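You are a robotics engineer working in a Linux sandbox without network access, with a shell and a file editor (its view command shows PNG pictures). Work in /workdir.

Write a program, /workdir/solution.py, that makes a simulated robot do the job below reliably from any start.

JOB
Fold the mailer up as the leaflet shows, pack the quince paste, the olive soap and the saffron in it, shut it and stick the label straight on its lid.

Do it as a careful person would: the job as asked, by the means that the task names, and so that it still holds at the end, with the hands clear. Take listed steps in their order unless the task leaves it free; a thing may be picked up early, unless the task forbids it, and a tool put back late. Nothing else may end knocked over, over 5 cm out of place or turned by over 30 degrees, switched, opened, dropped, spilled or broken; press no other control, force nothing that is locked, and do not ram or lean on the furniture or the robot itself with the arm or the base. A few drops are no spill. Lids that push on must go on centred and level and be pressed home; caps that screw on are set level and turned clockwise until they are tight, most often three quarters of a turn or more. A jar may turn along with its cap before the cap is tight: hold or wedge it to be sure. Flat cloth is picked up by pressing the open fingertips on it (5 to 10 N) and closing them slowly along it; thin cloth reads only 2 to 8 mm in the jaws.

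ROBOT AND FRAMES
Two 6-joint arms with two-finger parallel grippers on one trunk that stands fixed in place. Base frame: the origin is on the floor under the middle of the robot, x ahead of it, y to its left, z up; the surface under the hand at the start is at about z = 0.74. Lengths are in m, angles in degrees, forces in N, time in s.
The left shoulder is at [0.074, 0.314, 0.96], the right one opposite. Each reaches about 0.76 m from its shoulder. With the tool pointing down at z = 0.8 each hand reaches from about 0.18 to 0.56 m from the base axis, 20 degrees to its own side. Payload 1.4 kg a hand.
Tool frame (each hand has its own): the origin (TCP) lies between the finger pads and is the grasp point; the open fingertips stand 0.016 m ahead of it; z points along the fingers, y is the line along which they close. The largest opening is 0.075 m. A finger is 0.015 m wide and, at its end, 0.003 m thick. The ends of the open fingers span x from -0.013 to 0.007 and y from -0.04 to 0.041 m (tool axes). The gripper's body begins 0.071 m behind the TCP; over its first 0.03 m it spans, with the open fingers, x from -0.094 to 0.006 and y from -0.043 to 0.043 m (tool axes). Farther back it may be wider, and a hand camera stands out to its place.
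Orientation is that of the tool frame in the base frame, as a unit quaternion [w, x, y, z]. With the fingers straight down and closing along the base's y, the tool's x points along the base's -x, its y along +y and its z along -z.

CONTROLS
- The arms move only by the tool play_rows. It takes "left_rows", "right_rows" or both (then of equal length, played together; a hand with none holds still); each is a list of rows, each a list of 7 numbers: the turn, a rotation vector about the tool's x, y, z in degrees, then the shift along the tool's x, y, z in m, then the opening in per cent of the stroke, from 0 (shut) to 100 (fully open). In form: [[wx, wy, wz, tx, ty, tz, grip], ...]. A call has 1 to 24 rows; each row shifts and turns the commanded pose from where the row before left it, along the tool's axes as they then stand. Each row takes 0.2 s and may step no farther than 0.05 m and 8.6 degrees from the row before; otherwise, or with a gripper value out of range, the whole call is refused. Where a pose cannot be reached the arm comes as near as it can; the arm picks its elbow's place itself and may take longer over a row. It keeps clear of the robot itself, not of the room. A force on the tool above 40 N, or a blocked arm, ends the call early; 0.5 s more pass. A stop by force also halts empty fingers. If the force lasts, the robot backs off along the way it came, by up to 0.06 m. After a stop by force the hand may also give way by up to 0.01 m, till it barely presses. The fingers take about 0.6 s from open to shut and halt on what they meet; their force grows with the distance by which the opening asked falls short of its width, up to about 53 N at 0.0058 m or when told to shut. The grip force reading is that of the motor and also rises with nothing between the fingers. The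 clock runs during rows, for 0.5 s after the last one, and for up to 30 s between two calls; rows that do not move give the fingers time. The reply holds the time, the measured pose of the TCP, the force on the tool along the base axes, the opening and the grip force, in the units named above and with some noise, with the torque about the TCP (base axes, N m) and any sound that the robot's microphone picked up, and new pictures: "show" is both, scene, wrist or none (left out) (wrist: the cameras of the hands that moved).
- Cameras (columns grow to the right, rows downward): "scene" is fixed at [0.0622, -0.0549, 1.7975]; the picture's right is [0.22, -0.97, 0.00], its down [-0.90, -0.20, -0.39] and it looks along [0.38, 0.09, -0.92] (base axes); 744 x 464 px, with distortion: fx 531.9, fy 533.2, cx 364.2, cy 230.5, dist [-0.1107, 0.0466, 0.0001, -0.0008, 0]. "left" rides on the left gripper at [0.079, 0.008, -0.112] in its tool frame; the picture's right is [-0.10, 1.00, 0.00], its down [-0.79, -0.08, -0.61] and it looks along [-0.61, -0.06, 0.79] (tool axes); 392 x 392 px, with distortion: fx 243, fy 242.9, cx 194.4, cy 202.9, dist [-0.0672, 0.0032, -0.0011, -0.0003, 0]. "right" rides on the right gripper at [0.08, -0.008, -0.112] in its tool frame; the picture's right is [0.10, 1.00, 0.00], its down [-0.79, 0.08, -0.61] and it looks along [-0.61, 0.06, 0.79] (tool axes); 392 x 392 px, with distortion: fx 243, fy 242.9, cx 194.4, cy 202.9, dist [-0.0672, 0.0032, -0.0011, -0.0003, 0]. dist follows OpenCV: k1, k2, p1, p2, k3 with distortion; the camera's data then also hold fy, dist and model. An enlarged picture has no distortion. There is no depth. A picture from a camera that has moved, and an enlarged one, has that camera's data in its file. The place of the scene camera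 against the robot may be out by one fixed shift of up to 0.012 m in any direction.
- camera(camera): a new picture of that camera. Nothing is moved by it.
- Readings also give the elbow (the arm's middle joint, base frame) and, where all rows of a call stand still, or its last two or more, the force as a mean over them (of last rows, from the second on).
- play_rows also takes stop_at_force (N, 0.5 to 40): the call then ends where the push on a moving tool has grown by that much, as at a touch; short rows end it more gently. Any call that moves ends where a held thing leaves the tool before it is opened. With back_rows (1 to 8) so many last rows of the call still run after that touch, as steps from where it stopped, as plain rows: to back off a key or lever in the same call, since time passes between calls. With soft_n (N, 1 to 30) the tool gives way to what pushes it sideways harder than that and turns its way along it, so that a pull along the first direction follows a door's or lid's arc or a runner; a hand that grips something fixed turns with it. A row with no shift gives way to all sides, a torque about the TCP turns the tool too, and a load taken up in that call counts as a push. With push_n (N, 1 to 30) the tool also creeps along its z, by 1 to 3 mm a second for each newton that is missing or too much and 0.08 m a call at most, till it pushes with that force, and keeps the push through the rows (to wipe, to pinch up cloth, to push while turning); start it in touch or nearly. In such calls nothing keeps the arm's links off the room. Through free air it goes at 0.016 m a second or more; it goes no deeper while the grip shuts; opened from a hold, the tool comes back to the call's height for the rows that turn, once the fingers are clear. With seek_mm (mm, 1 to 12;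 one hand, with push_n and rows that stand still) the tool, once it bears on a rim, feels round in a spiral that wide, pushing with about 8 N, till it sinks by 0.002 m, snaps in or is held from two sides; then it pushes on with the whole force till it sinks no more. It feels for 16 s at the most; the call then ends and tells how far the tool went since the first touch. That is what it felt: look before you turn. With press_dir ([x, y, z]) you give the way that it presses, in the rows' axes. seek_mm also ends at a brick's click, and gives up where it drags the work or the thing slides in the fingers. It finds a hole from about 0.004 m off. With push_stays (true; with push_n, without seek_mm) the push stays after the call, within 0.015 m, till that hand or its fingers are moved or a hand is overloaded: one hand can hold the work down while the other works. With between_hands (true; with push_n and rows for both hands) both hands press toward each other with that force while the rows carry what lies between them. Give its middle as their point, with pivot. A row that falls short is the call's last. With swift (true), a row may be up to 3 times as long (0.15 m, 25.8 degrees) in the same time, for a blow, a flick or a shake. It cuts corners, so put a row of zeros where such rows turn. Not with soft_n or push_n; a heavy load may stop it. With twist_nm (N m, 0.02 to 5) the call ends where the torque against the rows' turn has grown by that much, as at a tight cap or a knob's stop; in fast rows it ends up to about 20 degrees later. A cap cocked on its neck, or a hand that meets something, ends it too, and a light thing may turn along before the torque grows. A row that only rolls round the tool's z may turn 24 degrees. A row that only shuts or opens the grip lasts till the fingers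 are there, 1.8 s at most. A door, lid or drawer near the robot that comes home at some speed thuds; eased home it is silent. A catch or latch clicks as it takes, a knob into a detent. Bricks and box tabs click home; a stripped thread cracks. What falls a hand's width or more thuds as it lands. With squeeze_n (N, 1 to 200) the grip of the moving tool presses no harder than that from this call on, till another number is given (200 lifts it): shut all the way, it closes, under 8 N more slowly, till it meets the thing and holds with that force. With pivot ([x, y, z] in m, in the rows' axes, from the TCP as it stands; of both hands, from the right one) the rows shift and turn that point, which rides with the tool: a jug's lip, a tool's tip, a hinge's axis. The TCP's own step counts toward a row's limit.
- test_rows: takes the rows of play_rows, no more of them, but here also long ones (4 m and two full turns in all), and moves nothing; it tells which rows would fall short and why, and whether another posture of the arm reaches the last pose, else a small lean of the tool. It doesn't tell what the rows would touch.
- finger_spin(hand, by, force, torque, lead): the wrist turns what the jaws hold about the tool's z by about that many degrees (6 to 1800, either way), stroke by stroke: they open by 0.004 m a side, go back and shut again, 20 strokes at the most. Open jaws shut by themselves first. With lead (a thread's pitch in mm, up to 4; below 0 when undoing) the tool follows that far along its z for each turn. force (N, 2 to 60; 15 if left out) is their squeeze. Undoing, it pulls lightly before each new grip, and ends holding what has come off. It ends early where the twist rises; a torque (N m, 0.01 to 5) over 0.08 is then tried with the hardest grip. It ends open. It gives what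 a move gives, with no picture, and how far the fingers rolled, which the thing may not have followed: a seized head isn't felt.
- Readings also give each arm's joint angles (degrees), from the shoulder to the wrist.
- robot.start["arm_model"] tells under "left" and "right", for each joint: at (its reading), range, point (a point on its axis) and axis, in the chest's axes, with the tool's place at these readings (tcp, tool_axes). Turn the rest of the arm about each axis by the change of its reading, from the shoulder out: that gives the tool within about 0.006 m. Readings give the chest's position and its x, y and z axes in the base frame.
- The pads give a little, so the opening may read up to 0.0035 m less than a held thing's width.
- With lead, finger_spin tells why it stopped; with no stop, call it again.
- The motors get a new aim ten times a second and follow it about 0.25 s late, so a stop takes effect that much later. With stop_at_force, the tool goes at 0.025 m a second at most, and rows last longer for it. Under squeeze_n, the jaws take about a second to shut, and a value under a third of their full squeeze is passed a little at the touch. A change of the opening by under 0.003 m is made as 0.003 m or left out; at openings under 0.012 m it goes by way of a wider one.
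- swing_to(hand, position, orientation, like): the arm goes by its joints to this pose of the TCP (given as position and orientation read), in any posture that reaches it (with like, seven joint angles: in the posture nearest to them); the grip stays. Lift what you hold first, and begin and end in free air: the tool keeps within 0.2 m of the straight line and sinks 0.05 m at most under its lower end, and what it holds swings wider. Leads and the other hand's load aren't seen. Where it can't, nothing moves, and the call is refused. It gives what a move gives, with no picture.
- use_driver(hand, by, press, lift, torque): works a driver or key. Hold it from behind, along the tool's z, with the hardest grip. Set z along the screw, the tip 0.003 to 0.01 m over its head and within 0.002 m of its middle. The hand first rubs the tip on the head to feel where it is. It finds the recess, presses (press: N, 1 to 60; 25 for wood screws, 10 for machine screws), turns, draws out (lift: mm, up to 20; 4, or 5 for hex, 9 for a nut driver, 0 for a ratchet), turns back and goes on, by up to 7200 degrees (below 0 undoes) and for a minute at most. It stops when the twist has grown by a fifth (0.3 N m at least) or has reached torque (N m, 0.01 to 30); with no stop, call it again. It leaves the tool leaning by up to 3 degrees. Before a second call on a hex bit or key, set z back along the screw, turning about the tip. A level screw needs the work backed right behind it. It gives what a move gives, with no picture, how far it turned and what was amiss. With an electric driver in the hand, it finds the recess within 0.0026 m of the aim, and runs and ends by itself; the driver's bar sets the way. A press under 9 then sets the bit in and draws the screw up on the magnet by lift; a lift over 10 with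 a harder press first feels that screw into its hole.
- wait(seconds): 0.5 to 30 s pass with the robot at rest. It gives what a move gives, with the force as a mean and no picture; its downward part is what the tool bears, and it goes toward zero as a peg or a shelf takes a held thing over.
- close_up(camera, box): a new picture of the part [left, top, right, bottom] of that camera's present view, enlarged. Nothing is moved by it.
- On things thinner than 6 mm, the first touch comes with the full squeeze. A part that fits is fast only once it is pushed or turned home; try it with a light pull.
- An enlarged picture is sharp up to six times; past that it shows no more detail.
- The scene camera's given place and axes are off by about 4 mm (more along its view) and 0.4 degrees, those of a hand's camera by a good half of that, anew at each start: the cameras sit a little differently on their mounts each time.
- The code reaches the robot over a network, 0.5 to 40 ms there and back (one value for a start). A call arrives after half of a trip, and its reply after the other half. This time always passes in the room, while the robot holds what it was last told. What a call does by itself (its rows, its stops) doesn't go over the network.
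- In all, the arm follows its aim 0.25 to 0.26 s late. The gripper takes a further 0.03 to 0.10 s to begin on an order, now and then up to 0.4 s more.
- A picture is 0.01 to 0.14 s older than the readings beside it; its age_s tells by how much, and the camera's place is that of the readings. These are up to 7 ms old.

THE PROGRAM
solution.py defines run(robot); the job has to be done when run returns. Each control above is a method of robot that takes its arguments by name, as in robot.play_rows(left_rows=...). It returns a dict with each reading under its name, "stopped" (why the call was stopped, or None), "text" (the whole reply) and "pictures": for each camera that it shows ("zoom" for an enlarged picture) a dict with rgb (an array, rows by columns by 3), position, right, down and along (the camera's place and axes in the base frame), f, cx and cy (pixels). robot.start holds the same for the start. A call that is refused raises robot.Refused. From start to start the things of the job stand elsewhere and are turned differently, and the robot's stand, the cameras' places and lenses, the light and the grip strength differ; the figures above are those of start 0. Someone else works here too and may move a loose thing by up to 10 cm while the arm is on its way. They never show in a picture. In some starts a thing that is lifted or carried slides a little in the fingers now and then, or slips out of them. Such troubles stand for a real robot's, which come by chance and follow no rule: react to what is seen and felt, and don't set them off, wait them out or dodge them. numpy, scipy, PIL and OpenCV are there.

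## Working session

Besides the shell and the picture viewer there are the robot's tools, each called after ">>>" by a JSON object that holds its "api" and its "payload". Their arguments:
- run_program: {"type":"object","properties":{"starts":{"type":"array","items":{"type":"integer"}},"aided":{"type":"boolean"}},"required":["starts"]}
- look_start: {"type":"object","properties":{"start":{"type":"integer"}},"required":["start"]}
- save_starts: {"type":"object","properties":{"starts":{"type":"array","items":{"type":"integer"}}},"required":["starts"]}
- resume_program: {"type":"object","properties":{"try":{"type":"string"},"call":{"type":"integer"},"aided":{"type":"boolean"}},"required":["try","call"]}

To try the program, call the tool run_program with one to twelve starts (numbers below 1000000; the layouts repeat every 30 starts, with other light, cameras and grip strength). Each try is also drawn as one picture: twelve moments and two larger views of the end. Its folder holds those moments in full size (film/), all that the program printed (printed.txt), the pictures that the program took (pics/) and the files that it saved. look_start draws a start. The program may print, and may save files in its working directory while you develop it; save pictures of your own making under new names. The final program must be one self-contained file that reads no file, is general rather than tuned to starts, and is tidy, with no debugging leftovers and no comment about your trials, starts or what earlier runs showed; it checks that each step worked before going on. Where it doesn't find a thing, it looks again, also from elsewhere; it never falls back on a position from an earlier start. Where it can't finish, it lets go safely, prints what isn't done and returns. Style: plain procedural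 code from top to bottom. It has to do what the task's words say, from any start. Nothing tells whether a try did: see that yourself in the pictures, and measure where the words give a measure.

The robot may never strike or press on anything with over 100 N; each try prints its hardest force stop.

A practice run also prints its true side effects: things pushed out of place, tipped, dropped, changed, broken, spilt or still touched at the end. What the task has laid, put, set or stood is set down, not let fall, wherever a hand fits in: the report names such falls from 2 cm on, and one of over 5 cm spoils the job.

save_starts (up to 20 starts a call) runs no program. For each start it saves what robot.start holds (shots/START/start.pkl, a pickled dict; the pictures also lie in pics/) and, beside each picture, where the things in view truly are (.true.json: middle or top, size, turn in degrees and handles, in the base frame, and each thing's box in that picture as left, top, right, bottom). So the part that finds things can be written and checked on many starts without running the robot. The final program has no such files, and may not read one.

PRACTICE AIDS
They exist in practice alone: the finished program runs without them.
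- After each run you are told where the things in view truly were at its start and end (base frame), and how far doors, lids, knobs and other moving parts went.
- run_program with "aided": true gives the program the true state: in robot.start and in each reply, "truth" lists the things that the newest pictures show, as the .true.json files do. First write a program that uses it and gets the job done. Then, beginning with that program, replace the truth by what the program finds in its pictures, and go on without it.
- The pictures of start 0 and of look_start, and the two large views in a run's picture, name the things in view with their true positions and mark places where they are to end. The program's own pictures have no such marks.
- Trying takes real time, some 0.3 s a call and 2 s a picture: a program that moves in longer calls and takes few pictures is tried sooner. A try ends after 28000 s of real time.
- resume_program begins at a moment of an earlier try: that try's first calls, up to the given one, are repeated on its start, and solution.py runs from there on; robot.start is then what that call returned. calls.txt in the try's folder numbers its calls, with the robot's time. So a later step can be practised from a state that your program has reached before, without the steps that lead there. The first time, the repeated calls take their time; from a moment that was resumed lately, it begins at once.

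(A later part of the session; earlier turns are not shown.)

View /tmp/z.png

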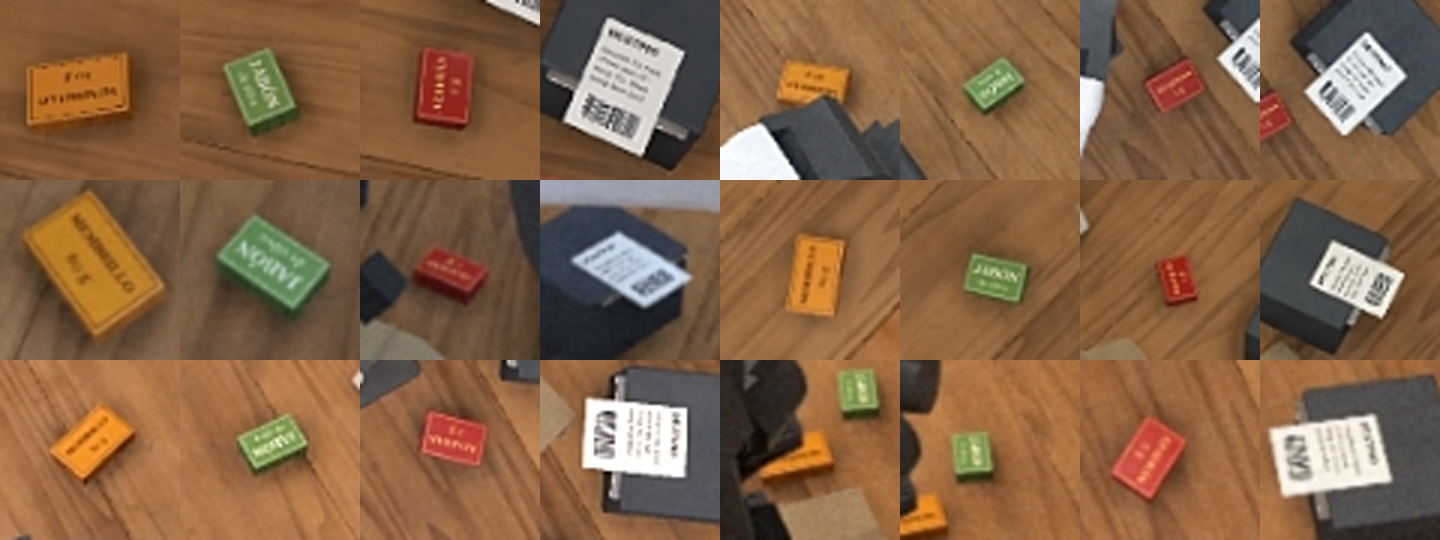

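```bash
cd /workdir; ls; wc -l src/*.py dev2/*.py; cat src/1_geometry.py src/2_motion.py
```

```text
dev
dev2
pics
runs
shots
solution.py
src
start0
   204 src/1_geometry.py
   267 src/2_motion.py
   364 src/3_vision.py
     4 src/4_fit.py
   200 src/5_goods.py
   386 src/6_fold.py
   184 src/7_close.py
    31 src/8_run.py
    12 dev2/an.py
     9 dev2/build.py
    61 dev2/fake.py
   135 dev2/hooks.py
  1642 dev2/prog.py
    23 dev2/tv.py
  3522 total
"""Folds a card mailer, packs three cartons into it, shuts it and sticks a label on its lid.

Poses are 4x4 matrices in the base frame. A hand's pose is that of its fingers' ends, with the tool's axes.
The mailer's frame lies in the middle of its floor: X to its right, Y towards its lid, Z up.
"""
import itertools
import re

import cv2
import numpy as np
from scipy.optimize import least_squares
from scipy.spatial.transform import Rotation

TABLE = 0.74
CARD = 0.003
STROKE = 0.075
HANDS = ("left", "right")
OTHER = {"left": "right", "right": "left"}
SIGN = {"left": -1, "right": 1}
X, Y, UP = np.eye(3)
S = {}


class Trouble(Exception):
    """A step did not go as it should."""


class Slip(Trouble):
    """What a hand carried has left it."""


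def require(condition, complaint):
    if not condition:
        raise Trouble(complaint)


# ---------------------------------------------------------------- geometry

def unit(v):
    return np.asarray(v, float) / (np.linalg.norm(v) + 1e-12)


def rot(axis, degrees):
    return cv2.Rodrigues(unit(axis) * np.radians(degrees))[0]


def rotvec(R):
    return np.degrees(Rotation.from_matrix(R).as_rotvec())


def cos_sin(degrees):
    return np.cos(np.radians(degrees)), np.sin(np.radians(degrees))


def frame(R, p):
    T = np.eye(4)
    T[:3, :3], T[:3, 3] = R, p
    return T


def shift(p):
    return frame(np.eye(3), p)


def hinge(point, axis, degrees):
    R = rot(axis, degrees)
    return frame(R, point - R @ point)


def apply(T, points):
    return np.asarray(points, float) @ T[:3, :3].T + T[:3, 3]


def level(x, y, yaw, z=TABLE + CARD / 2):
    return frame(rot(UP, yaw), [x, y, z])


def yaw_of(T):
    return np.degrees(np.arctan2(T[1, 0], T[0, 0]))


def apart(a, b):
    """Distance and angle between two poses."""
    return np.linalg.norm(b[:3, 3] - a[:3, 3]), np.linalg.norm(rotvec(a[:3, :3].T @ b[:3, :3]))


def between(a, b, n):
    turn = rotvec(a[:3, :3].T @ b[:3, :3])
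    return [frame(a[:3, :3] @ rot(turn, t * np.linalg.norm(turn)), a[:3, 3] + t * (b[:3, 3] - a[:3, 3]))
            for t in np.arange(1, n + 1) / n]


def raised(T, height):
    return shift(height * UP) @ T


def backed(T, distance):
    return T @ shift([0, 0, -distance])


def tool_axes(pointing, camera):
    """Tool axes with the fingers along `pointing` and the camera's side towards `camera`."""
    z = unit(pointing)
    x = unit(camera - z * (z @ camera))
    return np.column_stack([x, np.cross(z, x), z])


def corners(size):
    """Corners of a block that stands on the origin."""
    return np.array(list(itertools.product((-0.5, 0.5), (-0.5, 0.5), (0, 1)))) * size


def distance_to(T, size, points):
    """How near the points come to a block that stands at T."""
    local = apply(np.linalg.inv(T), points) - size[2] / 2 * UP
    return np.linalg.norm(np.maximum(np.abs(local) - np.divide(size, 2), 0), axis=-1).min()


def rim(T, size):
    """Points round the foot of a block that stands at T."""
    return apply(T, border(corners(size)[[0, 4, 6, 2], :2], 0.01)[0])


# ---------------------------------------------------------------- the things

SIZES = {"olive soap": (0.06, 0.04, 0.018), "quince paste": (0.075, 0.048, 0.018), "saffron": (0.052, 0.036, 0.017),
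         "label": (0.056, 0.084, 0.0002), "feeder": (0.12, 0.118, 0.076)}
CARTONS = ("olive soap", "quince paste", "saffron")


def mailer_panels():
    """For each panel its parent, a point on its crease, the crease's axis and its outline in the flat blank."""
    def mirrored(half):
        return half + [(-x, y) for x, y in half[::-1]]
    panels = {
        "base": (None, None, None, mirrored([(.0932, -.054), (.0932, .054)])),
        "front": ("base", -.054 * Y, -X,
                  mirrored([(.004, -.1085), (.009, -.1122), (.0107, -.1183), (.09, -.1183), (.09, -.054)])),
        "back": ("base", .054 * Y, X, mirrored([(.09, .054), (.09, .119)])),
        "lid": ("back", .119 * Y, X, mirrored([(.0824, .119), (.0824, .2237)])),
        "tuck": ("lid", .2237 * Y, X,
                 mirrored([(.0772, .2237), (.0772, .2605), (.074, .2716), (.0658, .2795), (.0547, .2826)]))}
    ear = [(.09, .0575), (.135, .0575), (.139, .0614), (.139, .1013), (.1144, .1155), (.09, .117)]
    wing = [(.0824, .1215), (.0946, .1234), (.107, .13), (.119, .141), (.129, .153), (.1377, .1657), (.1377, .1973),
            (.0824, .2167)]
    outer = [(.0932, -.054), (.0985, -.0555), (.158, -.0555), (.158, .0555), (.0985, .0555), (.0932, .054)]
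    top = [(.158, -.0515), (.1652, -.0512), (.1652, .0512), (.158, .0515)]
    inner = [(.1652, -.0512), (.227, -.048), (.227, .048), (.1652, .0512)]
    for side, s in SIGN.items():
        for name, parent, x, outline in (
                ("front ear", "front", .0897, [(x, -y) for x, y in ear[::-1]]), ("back ear", "back", .0897, ear),
                ("wing", "lid", .082, wing), ("outer", "base", .0932, outer), ("top", f"{side} outer", .1582, top),
                ("inner", f"{side} top", .1652, inner)):
            panels[f"{side} {name}"] = (parent, s * x * X, -s * Y, [(s * x, y) for x, y in outline[::s]])
    return panels


PANELS = mailer_panels()


def panel_frames(angles):
    """Where the flat blank's frame lies for each panel, in the mailer's frame, with the creases at these angles."""
    frames = {"base": np.eye(4)}
    for name, (parent, point, axis, _) in PANELS.items():
        if parent:
            frames[name] = frames[parent] @ hinge(point, axis, angles.get(name, 0.0))
    return frames


def border(outline, step):
    """Points along an outline, with their outward normals."""
    outline = np.c_[outline, np.zeros(len(outline))]
    points, normals = [], []
    for a, b in zip(outline, np.roll(outline, -1, 0)):
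        n = max(1, round(np.linalg.norm(b - a) / step))
        points += [a + t * (b - a) for t in (np.arange(n) + 0.5) / n]
        normals += [np.cross(unit(b - a), UP)] * n
    return np.array(points), np.array(normals)


def within(name, point):
    return cv2.pointPolygonTest(np.float32(PANELS[name][3]), (float(point[0]), float(point[1])), False) >= 0


def cut_edge():
    """Points on the upper side of the flat blank's cut edge, with their outward normals."""
    points, normals = map(np.vstack, zip(*(border(panel[3], 0.005) for panel in PANELS.values())))
    free = [not any(within(name, p + d * n) for name in PANELS for d in (0.001, 0.005)) for p, n in zip(points, normals)]
    return points[free] + CARD / 2 * UP, normals[free]


OUTLINE, OUTWARD = cut_edge()


def blank_mask(yaw, half, cell):
    """The flat blank on a square grid whose columns run along x and rows along y."""
    n = round(half / cell)
    mask = np.zeros((2 * n + 1, 2 * n + 1), np.uint8)
    for panel in PANELS.values():
        outline = np.array(panel[3]) @ rot(UP, yaw)[:2, :2].T / cell + n
        cv2.fillPoly(mask, [np.int32(np.round(outline * 16))], 1, shift=4)
    return mask


# ---------------------------------------------------------------- the arms

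JOINTS = [0, 1, 3, 4, 5, 6]
TIP = shift([0, 0, 0.016])
SINK = -0.0015 * UP
STIFFNESS = np.radians([80.0, 80.0, 80.0, 10.0, 10.0, 10.0])  # of the servos, N m a degree
FLEX = np.array([0.05, 0.05, 0.06, 0.45, 0.9, 0.5])  # give behind the encoders, degrees a N m
LAG = np.array([0.25, 1.0, 0.55, 0.6, 0.5, 0.45])  # degrees that friction holds a joint back
SAG = np.array([0.0, 0.14, 0.08, 0.0, 0.0, 0.0])
MASSES = np.array([0, 1.3, 1.0, 0.4, 0.4, 0.7])
MOST_GIVE = 0.09
NO_FORCE = np.zeros(3)


def read_pose(hand):
    w, x, y, z = S["reply"][hand + "_orientation"]
    return frame(Rotation.from_quat([x, y, z, w]).as_matrix(), S["reply"][hand + "_position"])


def read_joints(hand):
    return np.array(S["reply"][hand + "_joint angles"])[JOINTS]


def opening(hand):
    return S["reply"][hand + "_opening"]


def begin(robot):
    """Sets up what is known of the arms. `errors` holds joint zeros, base shift and the camera's mount."""
    S.clear()
    S.update(robot=robot, reply=robot.start, M=np.eye(4), angles={}, things={}, held=None, load=None)
    S["scene"] = {**robot.start["pictures"]["scene"], "correction": np.eye(4)}
    chest = np.array(robot.start["chest position"])
    for hand in HANDS:
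        model = robot.start["arm_model"][hand]
        S[hand] = dict(
            zero=np.array(model["at"])[JOINTS], range=np.array(model["range"])[JOINTS].T,
            points=np.array(model["point"])[JOINTS] + chest, axes=np.array([unit(model["axis"][j]) for j in JOINTS]),
            tool=frame(Rotation.from_matrix(np.array(model["tool_axes"]).T).as_matrix(), model["tcp"] + chest),
            errors=np.zeros(15), contact=np.zeros(3), way=np.zeros(6), gap=STROKE, sightings=[])
        start_afresh(hand)


def start_afresh(hand):
    """Takes the measured pose for the commanded one."""
    S[hand].update(command=read_pose(hand), sent=read_joints(hand), push=NO_FORCE)
    S[hand]["aim"] = joints(hand)


def call(name, **arguments):
    try:
        reply = getattr(S["robot"], name)(**arguments)
    except S["robot"].Refused as refusal:
        raise Trouble(f"{name} was refused: {refusal}")
    if "left_position" in reply:
        S["reply"] = reply
    return reply


def chain(hand, q):
    """The TCP's pose, the joints' points and the joints' axes at the joint angles q."""
    arm, T, points, axes = S[hand], np.eye(4), [], []
    for point, axis, turn in zip(arm["points"], arm["axes"], q - arm["zero"]):
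        points.append(apply(T, point))
        axes.append(T[:3, :3] @ axis)
        T = T @ hinge(point, axis, turn)
    return T @ arm["tool"], np.array(points), np.array(axes)


def torques(hand, q, push, weight=0.0):
    """Joint torques from what the fingers push against and from the arm's weight."""
    T, points, axes = chain(hand, q)
    centres = np.array([points[0], points[1:3].mean(0), points[2:4].mean(0), *points[3:5], apply(T, [-0.03, 0, -0.1])])
    moments = np.cumsum((MASSES[:, None] * centres)[::-1], 0)[::-1] - np.cumsum(MASSES[::-1])[::-1, None] * points
    levers = apply(T @ TIP, S[hand]["contact"]) - points
    return (axes * (np.cross(moments, -9.8 * weight * UP) - np.cross(levers, push))).sum(1)


def joints(hand):
    """The joints' true angles."""
    q = read_joints(hand)
    return q + S[hand]["errors"][:6] + FLEX * torques(hand, q, S[hand]["push"], 1.0)


def tip_at(hand, q):
    return shift(S[hand]["errors"][6:9] + SINK) @ chain(hand, q)[0] @ TIP


def pose(hand):
    return tip_at(hand, joints(hand))


def aimed(hand):
    return tip_at(hand, S[hand]["aim"])


def limits(hand):
    """The joints' usable range, short of their stops and of a stretched elbow."""
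    low, high = S[hand]["range"] + S[hand]["errors"][:6]
    return low + [2, 2, 20, 2, 2, 2], high - 2


def solve_joints(hand, T, q):
    """Joint angles near q for the pose T and by how much they miss it; at a joint's limit the attitude gives way."""
    low, high = limits(hand)
    goal = shift(-S[hand]["errors"][6:9] - SINK) @ T
    for _ in range(50):
        now, points, axes = chain(hand, q)
        now = now @ TIP
        error = np.r_[goal[:3, 3] - now[:3, 3], np.radians(rotvec(goal[:3, :3] @ now[:3, :3].T))]
        J = np.vstack([np.cross(axes, now[:3, 3] - points).T, axes.T])
        step = np.linalg.lstsq(np.vstack([J, 0.01 * np.eye(6)]), np.r_[error, np.zeros(6)], rcond=None)[0]
        stuck = ((q <= low) & (step < 0)) | ((q >= high) & (step > 0))
        if stuck.any():
            weights = np.repeat([1, 0.02], 3)
            J = np.vstack([weights[:, None] * J * ~stuck, 0.002 * np.eye(6)])
            step = np.linalg.lstsq(J, np.r_[weights * error, np.zeros(6)], rcond=None)[0]
        if np.abs(step).max() < 1e-4:
            break
        q = np.clip(q + np.degrees(step) * min(1, 0.4 / np.abs(step).max()), low, high)
    return q, np.linalg.norm(error[:3]) / 0.003 + np.degrees(np.linalg.norm(error[3:])) / 10


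def best_joints(hand, T):
    """As solve_joints, in whichever posture reaches T; a miss under 1 is near enough."""
    tried = []
    for roll in (0, -80, 80):
        tried.append(solve_joints(hand, T, np.array([30.0 * SIGN[hand], 40, 85, 30, 90, roll])))
        if tried[-1][1] < 0.1:
            break
    return min(tried, key=lambda result: result[1])


def track(hand, way, step, turn):
    """Rows of (joints, force, gap) along straight lines through a pose, or a list of poses.

    A pose may come in a tuple with the force to push with there (in the mailer's frame) and the jaws' gap.
    """
    q, T, force, gap, rows = S[hand]["aim"], aimed(hand), S[hand]["push"], S[hand]["gap"], []
    for stop in way if isinstance(way, list) else [way]:
        goal, push, *wanted = stop if isinstance(stop, tuple) else (stop, NO_FORCE)
        push, wanted = S["M"][:3, :3] @ push, wanted[0] if wanted else gap
        distance, angle = apart(T, goal)
        n = int(np.ceil(max(distance / step, angle / turn, np.linalg.norm(push - force) / 7, 1e-6)))
        for t, P in zip(np.arange(1, n + 1) / n, between(T, goal, n)):
            q, miss = solve_joints(hand, P, q)
            require(miss < 1, f"the {hand} hand can't reach")
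            f = force + t * (push - force)
            give = apart(chain(hand, q - torques(hand, q, f) / STIFFNESS)[0], chain(hand, q)[0])[0]
            rows.append((q, f * min(1, MOST_GIVE / (give + 1e-9)), gap + t * (wanted - gap)))
        T, force, gap = goal, push, wanted
    return rows


def by_joints(hand, way):
    """Rows of (joints, force, gap) that turn all joints evenly from pose to pose."""
    start, rows = S[hand]["aim"], []
    for T in way if isinstance(way, list) else [way]:
        goal, miss = best_joints(hand, T)
        require(miss < 1, f"the {hand} hand can't reach")
        poses = [tip_at(hand, q) for q in np.linspace(start, goal, 9)]
        n = int(np.ceil(8 * np.max([np.divide(apart(a, b), (0.04, 7.5)) for a, b in zip(poses, poses[1:])]) + 1e-6))
        rows += [(q, NO_FORCE, S[hand]["gap"]) for q in np.linspace(start, goal, n + 1)[1:]]
        start = goal
    return rows


def next_row(hand, q, force, gap):
    """The row that brings the soft arm to q while it pushes with that force."""
    arm = S[hand]
    sent = q - arm["errors"][:6] - FLEX * torques(hand, q, force, 1.0) - torques(hand, q, force) / STIFFNESS
    arm["way"] = np.clip(arm["way"] + (sent - arm["sent"]) / 0.15, -1, 1)
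    target = np.clip(sent - SAG + LAG * arm["way"], arm["range"][0] + 0.5, arm["range"][1] - 0.5)
    move = np.linalg.inv(arm["command"]) @ chain(hand, target)[0]
    turn, offset = rotvec(move[:3, :3]), move[:3, 3]
    turn, offset = unit(turn) * min(np.linalg.norm(turn), 8.5), unit(offset) * min(np.linalg.norm(offset), 0.049)
    arm.update(command=arm["command"] @ frame(rot(turn, np.linalg.norm(turn)), offset), aim=q, push=force, sent=sent,
               gap=gap)
    return [float(v) for v in (*turn, *offset, np.clip(100 * gap / STROKE, 0, 100))]


def drive(paths, hold=0, **options):
    """Plays the hands' rows together, the last of them `hold` more times, and returns what the robot said."""
    total, done, said = max(map(len, paths.values())) + hold, 0, ""
    while done < total:
        span = range(done, min(done + 24, total))
        rows = {hand + "_rows": [next_row(hand, *path[min(k, len(path) - 1)]) for k in span]
                for hand, path in paths.items()}
        reply = call("play_rows", **rows, **options)
        said, stopped, done = said + reply["text"], reply["stopped"] or "", span.stop
        if "held thing" in stopped and S["load"] not in paths:
            done = span.start + int(re.search(r"row (\d+)", stopped).group(1)) - 1
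            for hand in paths:
                S[hand]["command"] = read_pose(hand)
        elif stopped or "out of reach" in reply["text"]:
            for hand in paths:
                start_afresh(hand)
            raise (Slip if "held thing" in stopped else Trouble)(stopped or "a move fell short")
    return said


def go(hand, way, other=None, gap=None, step=0.008, turn=5.0, **options):
    """Moves a hand, and the other one along with it if it has a way too, in straight lines."""
    if gap is not None:
        S[hand]["gap"] = gap
    ways = {hand: way, OTHER[hand]: other}
    return drive({h: track(h, w, step, turn) for h, w in ways.items() if w is not None}, **options)


def fly(hand, way, other=None, gap=None, **options):
    """As go, but through free air and by the joints; a gap is for both hands."""
    ways = {h: w for h, w in ((hand, way), (OTHER[hand], other)) if w is not None}
    for h in ways if gap is not None else ():
        S[h]["gap"] = gap
    return drive({h: by_joints(h, w) for h, w in ways.items()}, **options)


def pause(seconds):
    call("wait", seconds=seconds)


def at(point, pointing, camera):
    """A hand's pose given in the mailer's frame."""
    return S["M"] @ frame(tool_axes(pointing, np.asarray(camera, float)), point)


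def shifted(T, offset):
    return shift(S["M"][:3, :3] @ offset) @ T


def finger(T, x=0.0, y=0.0):
    """The hand's pose that puts the point (x, y) of the fingers' ends at T."""
    return T @ shift([-x, -y, 0])


def resting(T):
    """The hand's pose that puts the lowest corner of the shut fingers at T."""
    return finger(T, 0.006 if T[2, 0] < 0 else -0.008, -0.003 * np.sign(T[2, 1]))


def turned(T, point, axis, degrees):
    """T turned about a line given in the mailer's frame."""
    return hinge(apply(S["M"], point), S["M"][:3, :3] @ axis, degrees) @ T


def fingertip(hand):
    """Where the hand touches, in the mailer's frame."""
    return apply(np.linalg.inv(S["M"]) @ pose(hand), S[hand]["contact"])


def shoulder(hand):
    return S[hand]["points"][0] * [1, 1, 0]


def nearer_hand(T):
    return "left" if T[1, 3] > 0.05 else "right"


def parked(hand):
    s = SIGN[hand]
    return frame(tool_axes([0.1, -0.15 * s, -1], np.array([-1, s, 0])), [0.22, -0.48 * s, 0.97])


def park():
    fly("left", parked("left"), parked("right"), gap=STROKE, hold=1)
```

```bash
cd /workdir; cat src/3_vision.py src/4_fit.py
```

```text
# ---------------------------------------------------------------- pictures

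def project(pic, points):
    d = np.asarray(points, float) - pic["position"]
    z = np.maximum(d @ pic["along"], 1e-3)
    x, y = d @ pic["right"] / z, d @ pic["down"] / z
    if "dist" in pic:
        k1, k2, p1, p2, k3 = pic["dist"]
        r2 = np.minimum(x * x + y * y, 2.5)
        k = 1 + r2 * (k1 + r2 * (k2 + r2 * k3))
        x, y = x * k + 2 * p1 * x * y + p2 * (r2 + 2 * x * x), y * k + p1 * (r2 + 2 * y * y) + 2 * p2 * x * y
    return np.stack([pic["cx"] + pic["f"] * x, pic["cy"] + pic.get("fy", pic["f"]) * y], -1)


def small_move(x):
    return frame(Rotation.from_rotvec(x[:3]).as_matrix(), x[3:6])


def camera_frame(pic):
    axes = np.column_stack([pic["right"], pic["down"], pic["along"]])
    return frame(Rotation.from_matrix(axes).as_matrix(), pic["position"])


def placed(pic, C):
    return {**pic, "right": C[:3, 0], "down": C[:3, 1], "along": C[:3, 2], "position": C[:3, 3]}


def snapshot(camera, box=None):
    """A new picture with its log colours, its camera put where the calibration says it stands."""
    if box is None:
        pic = call("camera", camera=camera)["pictures"][camera]
    else:
        pic = call("close_up", camera=camera, box=[float(v) for v in box])["pictures"]["zoom"]
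    pic = {**pic, "log": np.log(cv2.GaussianBlur(np.float32(pic["rgb"]), (0, 0), 0.7) + 4), "camera": camera}
    if camera == "scene":
        return placed(pic, S["scene"]["correction"] @ camera_frame(pic))
    pic.update(read=read_joints(camera), mount=np.linalg.inv(read_pose(camera) @ TIP) @ camera_frame(pic))
    return placed(pic, pose(camera) @ pic["mount"] @ small_move(S[camera]["errors"][9:]))


def scene_of(points, margin=0.02):
    """An enlarged scene picture that holds these points."""
    whole = placed(S["scene"], S["scene"]["correction"] @ camera_frame(S["scene"]))
    px = project(whole, points)
    size = np.array(whole["rgb"].shape[1::-1], float)
    half = size / 2 * np.clip(((np.ptp(px, axis=0) + 2 * margin * whole["f"]) / size).max(), 1 / 6, 1)
    middle = np.clip((px.min(0) + px.max(0)) / 2, half, size - half)
    return snapshot("scene", np.r_[middle - half, middle + half])


def sample(image, px):
    px = np.asarray(px, np.float32)
    rows = px.reshape(-1, px.shape[-2], 2)
    values = cv2.remap(image, rows[..., 0], rows[..., 1], cv2.INTER_LINEAR, borderValue=(np.nan,) * 3)
    return values.reshape(px.shape[:-1] + image.shape[2:])


def from_above(pic, centre, half, z, cell):
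    """Log colours of the plane z on a square grid whose columns run along x and rows along y, and that grid."""
    ticks = np.arange(-half, half + cell / 2, cell)
    x, y = np.meshgrid(centre[0] + ticks, centre[1] + ticks)
    grid = np.stack([x, y, np.full_like(x, z)], -1)
    ahead = (grid - pic["position"]) @ pic["along"] > 0.02
    return np.where(ahead[..., None], sample(pic["log"], project(pic, grid)), np.nan), grid


def warmth(log):
    """Near zero on the robot and on paper, more on the card, most on the wood."""
    return log[..., 0] - log[..., 2]


def viewing(hand, target, lean=(0.1, 0.0), roll=0, distance=0.39):
    """A pose from which the hand's camera sees the target; lean is along and across the arm's line."""
    out = np.r_[target[:2], 0] - shoulder(hand)
    along = lean[0] + max(0.0, 2.6 * (np.linalg.norm(out) - 0.42))
    R = tool_axes(along * unit(out) + lean[1] * SIGN[hand] * np.cross(UP, unit(out)) - UP,
                  rot(UP, SIGN[hand] * roll) @ -out)
    return frame(R, target - R @ (np.array([0.08, 0, -0.128]) + distance * np.array([-0.4, 0, 0.92])))


# ---------------------------------------------------------------- the flat blank, and calibrating on it

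FINGERTIPS = np.array([(0.006, 0.0393, -0.0003), (0.006, -0.0393, -0.0003)])
ARM_PRIOR = np.r_[[3.0] * 6, [0.015] * 3, [0.004] * 3, 0.0015, 0.0015, 0.0025]
VIEWS = [((0.1, 0.0), 0), ((0.35, 0.4), 60), ((0.45, 0.0), -70), ((0.1, 0.5), 15), ((0.5, -0.1), 75), ((0.3, 0.3), -40)]


def match_blank(pic, centre, reach, yaws, cell=0.004):
    """The flat blank's likeliest pose within reach of centre (or None), and the card's warmth."""
    log, grid = from_above(pic, centre, 0.32 + reach, TABLE + CARD, cell)
    warm = warmth(log)
    lit = np.nan_to_num(log[..., 0]) > np.percentile(pic["log"][..., 0], 75) - 1.0
    counts, edges = np.histogram(warm[lit], np.arange(-0.5, 2.5, 0.02))
    counts = cv2.GaussianBlur(np.float32(counts)[None], (0, 0), 2)[0]
    peaks = [edges[i] + 0.01 for i in range(len(counts))
             if counts[i] == counts[max(i - 5, 0):i + 6].max() > 0.04 * counts.max()]
    best, found = 0.0, (None, None)
    for card in peaks:
        like = np.where(lit, np.exp(-((warm - card) / 0.13) ** 2), 0)
        wood = np.where(lit, np.clip((warm - card - 0.12) / 0.12, 0, 1), 0)
        for yaw in yaws if wood.sum() > 0.1 * lit.sum() else ():
            inside = blank_mask(yaw, 0.32, cell)
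            ring = cv2.dilate(inside, np.ones((13, 13), np.uint8)) - inside
            score = cv2.matchTemplate(np.float32(like - wood), np.float32(inside) - ring, cv2.TM_CCORR)
            _, peak, _, (col, row) = cv2.minMaxLoc(score / (inside.sum() + ring.sum()))
            if peak > best:
                best, found = peak, (level(*grid[row + len(ring) // 2, col + len(ring) // 2, :2], yaw), card)
    return found


def outline_edges(pic, M, card, span):
    """Where the blank's cut edge shows within span pixels of its place: points, pixel normals and pixels."""
    px = project(pic, apply(M, OUTLINE))
    along = project(pic, apply(M, OUTLINE + 0.001 * np.cross(UP, OUTWARD))) - px
    normal = along[:, ::-1] * [-1, 1] / (np.linalg.norm(along, axis=1)[:, None] + 1e-9)
    steps = np.arange(-span - 2, span + 2.01, 0.5)
    log = sample(pic["log"], px[:, None] + steps[None, :, None] * normal[:, None])
    warm, lit = warmth(log), log[..., 0] > np.percentile(pic["log"][..., 0], 75) - 1.0
    like = np.exp(-((warm - card) / 0.16) ** 2) * lit
    score = np.nan_to_num(np.clip(like[:, :-6] - like[:, 6:], 0, 1) * (warm[:, 6:] > warm[:, :-6]) * lit[:, 6:])
    weight = score ** 4 * (np.abs(np.arange(score.shape[1]) - score.argmax(1)[:, None]) < 5)
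    offset = weight @ steps[3:-3] / (weight.sum(1) + 1e-9)
    seen = (score.max(1) > 0.4) & ((apply(M, OUTLINE) - pic["position"]) @ pic["along"] > 0.05)
    return OUTLINE[seen], normal[seen], (px + offset[:, None] * normal)[seen]


def misfit(pic, M, edges):
    points, normal, px = edges
    return ((project(pic, apply(M, points)) - px) * normal).sum(1)


def fit_blank(pic, M, card, spans, tilt):
    """The blank's pose refined on its outline, or None; the camera's attitude may be out by `tilt` radians."""
    x, prior = np.zeros(6), np.array([tilt, tilt, 0.2, 0.05, 0.05, 0.2 * tilt])
    for span in spans:
        edges = outline_edges(pic, M @ small_move(x), card, span)
        if len(edges[0]) < 40:
            return None
        x = least_squares(lambda x: np.r_[misfit(pic, M @ small_move(x), edges), x / prior], x,
                          loss="cauchy", f_scale=max(span / 6, 0.6), x_scale=prior).x
    M = M @ small_move(x)
    shown = sample(pic["log"], project(pic, apply(M, OUTLINE)))[:, 0] > np.percentile(pic["log"][..., 0], 75) - 0.8
    return M if (np.abs(misfit(pic, M, edges)) < 1.2).sum() > 0.6 * max(shown.sum(), 80) else None


def spot_blank(tilt):
    """The flat blank's pose as the scene camera shows it; an arm that may hide it is moved."""
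    table = np.array([(x, y, TABLE) for x in (0.15, 0.78) for y in (-0.3, 0.45)])
    for height in (0.0, 0.1, -0.1):
        if height:
            fly("left", *(raised(parked(hand), height) for hand in HANDS), hold=1)
        M, card = match_blank(scene_of(table, 0), (0.43, 0.08), 0.24, range(0, 360, 6))
        seen = None if M is None else fit_blank(scene_of(apply(M, OUTLINE)), M, card, (16, 8, 4, 3), tilt)
        if seen is not None:
            return seen
    raise Trouble("the flat mailer is not to be seen")


def find_blank():
    """Looks for the flat blank and tells whether it lies where it was thought to."""
    before, seen = S["M"], spot_blank(0.002)
    S["M"] = level(*seen[:2, 3], yaw_of(seen))
    return np.all(np.less(apart(before, S["M"]), (0.002, 0.7)))


def fingertip_pixels(pictures, expected):
    """The open fingers' ends in a hand's pictures, where they alone stay dark; None if they aren't clear."""
    grey = np.float32(np.percentile([pic["rgb"][..., 0] for pic in pictures], 75, axis=0))
    found = []
    for u, v in expected:
        patch = cv2.resize(cv2.getRectSubPix(grey, (41, 41), (float(u), float(v) + 6)), None, fx=4, fy=4)
        dark, light = np.percentile(patch, [5, 70])
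        _, parts = cv2.connectedComponents(np.uint8(patch < (dark + light) / 2))
        rows, cols = np.nonzero(parts == np.bincount(parts[-1], minlength=2)[1:].argmax() + 1)
        if light < 1.8 * dark or not len(rows) or rows.min() == 0:
            return None
        found.append((u + (cols[rows < rows.min() + 12].mean() - 81.5) / 4, v + 6 + (rows.min() - 81.5) / 4))
    return np.array(found)


def calibrate(hand):
    """Fits the arm's errors to its sightings of the blank, and tells how badly each of them agrees."""
    arm, first = S[hand], S[hand]["sightings"][0][0]
    tips = fingertip_pixels([s[0] for s in arm["sightings"]], project(placed(first, first["mount"]), FINGERTIPS))
    flexed = [pic["read"] + FLEX * torques(hand, pic["read"], NO_FORCE, 1.0) for pic, _, _ in arm["sightings"]]

    def residuals(x):
        out = [x / ARM_PRIOR]
        for q, (pic, seen, M) in zip(flexed, arm["sightings"]):
            C = shift(x[6:9]) @ chain(hand, q + x[:6])[0] @ TIP @ pic["mount"] @ small_move(x[9:])
            D = np.linalg.inv(M) @ C @ np.linalg.inv(camera_frame(pic)) @ seen
            out += [D[:3, 3] / 0.001, rotvec(D[:3, :3]) / 0.25]
        if tips is not None:
            out.append(np.ravel(project(placed(first, first["mount"] @ small_move(x[9:])), FINGERTIPS) - tips) / 0.7)
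        return np.concatenate(out)
    fit = least_squares(residuals, arm["errors"], x_scale=ARM_PRIOR)
    arm.update(aim=arm["aim"] + fit.x[:6] - arm["errors"][:6], errors=fit.x)
    return np.abs(fit.fun[15:15 + 6 * len(flexed)]).reshape(-1, 6).max(1)


def sight(hand, views):
    """Calibrates an arm on views of the flat blank; views of a blank that has moved meanwhile are taken again."""
    sightings, kept = S[hand]["sightings"], len(S[hand]["sightings"])
    for _ in range(3):
        for lean, roll in views:
            T = viewing(hand, apply(S["M"], 0.03 * Y), lean, roll)
            if best_joints(hand, T)[1] > 1:
                continue
            fly(hand, T, gap=STROKE, hold=1)
            pic = snapshot(hand)
            M, card = match_blank(pic, S["M"][:2, 3], 0.06, yaw_of(S["M"]) + np.arange(-9, 10, 3))
            seen = None if M is None else fit_blank(pic, M, card, (24, 16, 10, 6, 3, 3), 0.08)
            if seen is not None:
                sightings.append((pic, seen, S["M"]))
                calibrate(hand)
        fly(hand, parked(hand), hold=1)
        if not find_blank():
            del sightings[kept:]
        elif len(sightings) >= kept + 2:
            break
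        else:
            views = VIEWS
    require(len(sightings) >= 2, f"the {hand} camera doesn't show the mailer")
    while (misses := calibrate(hand)).max() > 5 and len(sightings) > 2:
        sightings.pop(misses.argmax())


def survey():
    """Takes the flat blank for the measure of all things: the scene camera and both arms are set by it."""
    park()
    seen = spot_blank(0.01)
    S["M"] = level(*seen[:2, 3], yaw_of(seen))
    S["scene"]["correction"] = S["M"] @ np.linalg.inv(seen)
    for hand in HANDS:
        sight(hand, VIEWS[:3])


# ---------------------------------------------------------------- the cartons and the label

HEIGHTS = {**dict.fromkeys(CARTONS, TABLE), "label": TABLE + 0.075}
FEEDER = shift([0, 0.041, -0.075])


def ramp(value, low, high):
    return np.clip((np.nan_to_num(value, nan=low) - low) / (high - low), 0, 1)


def likeness(name, log, pic):
    """How much these log colours look like the thing's, from 0 to 1."""
    wood = pic["log"][::4, ::4][warmth(pic["log"][::4, ::4]) > 0.55]
    wood = np.median(wood, axis=0) if len(wood) else np.array([5.0, 4.65, 4.2])
    red, yellow, light = log[..., 0] - log[..., 1], log[..., 1] - log[..., 2], log[..., 0] - wood[0]
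    if name == "quince paste":
        return ramp(yellow - wood[1] + wood[2], 0.15, 0.3) * ramp(red, 0.2, 0.3) * ramp(light, -0.9, -0.6)
    if name == "olive soap":
        return ramp(yellow - red, 0.3, 0.45) * ramp(-red, -0.1, 0.0) * ramp(light, -1.8, -1.4)
    if name == "saffron":
        return ramp(red - yellow, 0.1, 0.3) * ramp(red, 0.5, 0.65) * ramp(light, -1.4, -1.0)
    grey = ramp(-warmth(log), -0.4, -0.25)
    return grey * (ramp(light, -0.1, 0.15) if name == "label" else ramp(-light, 0.1, 0.4))


def filled(shape, px):
    """A mask of the pixels' convex hull."""
    return cv2.fillConvexPoly(np.zeros(shape, np.uint8), cv2.convexHull(np.int32(np.clip(px, -4e3, 4e3) * 16)), 1, shift=4)


def climb(score, x, steps, rounds):
    """Raises score(x) by trying each number up and down by its step, and halves the steps `rounds` times."""
    x, best = np.array(x, float), score(x)
    for scale in 0.5 ** np.arange(rounds):
        for _ in range(8):
            before = best
            for move in np.vstack([np.diag(steps), -np.diag(steps)]) * scale:
                if (value := score(x + move)) > best:
                    x, best = x + move, value
            if best == before:
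                break
    return x, best


def stances(name):
    """The thing's length, width and height as it lies flat and, for a carton, as it stands on a side or an end."""
    a, b, c = SIZES[name]
    return [(a, b, c), (a, c, b), (b, c, a)] if name in CARTONS else [(a, b, c)]


def match_thing(name, pic, centre, reach, cell=0.003):
    """The thing's likeliest pose within reach of centre, or None."""
    log, grid = from_above(pic, centre, reach + 0.12, HEIGHTS[name] + 0.8 * SIZES[name][2], cell)
    like = cv2.morphologyEx(np.float32(likeness(name, log, pic)), cv2.MORPH_CLOSE, np.ones((3, 3)))
    best, found, n = 0.25, None, round(0.12 / cell)
    for yaw in range(0, 360 if name == "label" else 180, 12):
        def mask(thing, T=np.eye(4)):
            return filled((2 * n + 1,) * 2, apply(level(0, 0, yaw) @ T, corners(SIZES[thing]))[:, :2] / cell + n)
        inside = mask(name)
        ring = cv2.dilate(inside, np.ones((11, 11), np.uint8)) - cv2.dilate(inside, np.ones((5, 5), np.uint8))
        score = cv2.matchTemplate(like, np.float32(inside / inside.sum() - 1.5 * ring / ring.sum()), cv2.TM_CCORR)
        if name == "label":
            dark = mask("feeder", FEEDER) * (1 - inside) - 0.3 * ring * (1 - mask("feeder", FEEDER))
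            dark = np.float32(dark / np.maximum(dark, 0).sum())
            score *= cv2.matchTemplate(np.float32(likeness("feeder", log, pic)), dark, cv2.TM_CCORR).clip(0)
        _, peak, _, (col, row) = cv2.minMaxLoc(score)
        if peak > best:
            best, found = peak, level(*grid[row + n, col + n, :2], yaw, HEIGHTS[name])
    return found


def fit_thing(name, pic, T, least=0.75):
    """The thing's pose and stance refined on its colour, or None if less than that share of it shows."""
    width = int(np.ptp(project(pic, apply(T, corners(SIZES[name]))), axis=0).max() / 10) | 1
    like = cv2.morphologyEx(np.float32(likeness(name, pic["log"], pic)), cv2.MORPH_CLOSE, np.ones((width, width)))

    def pixels(x, size):
        return project(pic, apply(T @ level(*x, 0), corners(size)))

    def cover(x, size):
        mask = filled(like.shape, pixels(x, size))
        return (cv2.mean(like, mask)[0] - 0.45) * cv2.countNonZero(mask) * (1 if size == SIZES[name] else 0.92)
    fits = [(*climb(lambda x: cover(x, size), (0, 0, turn), (0.004, 0.004, 5), 5), size) for size in stances(name)
            for turn in ((0,) if size == SIZES[name] else (0, 90))]
    x, _, size = max(fits, key=lambda fit: fit[1])
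    px = pixels(x, size)
    whole = np.all((px > -2) & (px < np.add(like.shape[::-1], 2)))
    return (T @ level(*x, 0), size) if whole and cv2.mean(like, filled(like.shape, px))[0] > least else None


def look_with(hand, name, centre, reach):
    """The thing's pose and stance as the hand's camera shows them, or None."""
    T = viewing(hand, np.r_[centre, TABLE])
    if best_joints(hand, T)[1] > 1:
        return None
    fly(hand, T, gap=STROKE, hold=1)
    pic = snapshot(hand)
    fly(hand, parked(hand), hold=1)
    T = match_thing(name, pic, centre, reach)
    return None if T is None else fit_thing(name, pic, T)


def find(name):
    """Finds a carton or the label with the scene camera, or else with the hands' cameras."""
    centre, reach = (0.47, 0.08), 0.56
    T = match_thing(name, scene_of(apply(shift([*centre, TABLE]), corners([2 * reach, 2 * reach, 0.08])), 0), centre, reach)
    seen = None if T is None else fit_thing(name, scene_of(apply(T, corners(SIZES[name])), 0.04), T)
    if seen and seen[1] != SIZES[name]:
        seen = look_with(nearer_hand(T), name, T[:2, 3], 0.05) or seen
    stations = [("left", (0.4, 0.44)), ("right", (0.45, -0.25)), ("left", (0.58, 0.32)), ("right", (0.55, -0.1))]
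    for hand, centre in stations[::1 if name in CARTONS[:2] else -1]:
        seen = seen or look_with(hand, name, centre, 0.28)
    require(seen, f"the {name} is not to be seen")
    S["things"][name] = seen
    if name == "label":
        S["things"]["feeder"] = seen[0] @ FEEDER, SIZES["feeder"]
    return seen[0]


def find_leaflet():
    """Points on the table where the white leaflet begins, beyond the place of work."""
    pic = scene_of(apply(shift([0.7, 0.15, TABLE]), corners([0.3, 0.7, 0])), 0)
    log, grid = from_above(pic, (0.9, 0.15), 0.32, TABLE, 0.008)
    white = cv2.morphologyEx(np.uint8(likeness("label", log, pic) > 0.3), cv2.MORPH_OPEN, np.ones((2, 2)))
    return grid[(white > 0) & (grid[..., 0] < 0.8) & (grid[..., 1] > -0.05)]


def see(creases={}):
    pass
```

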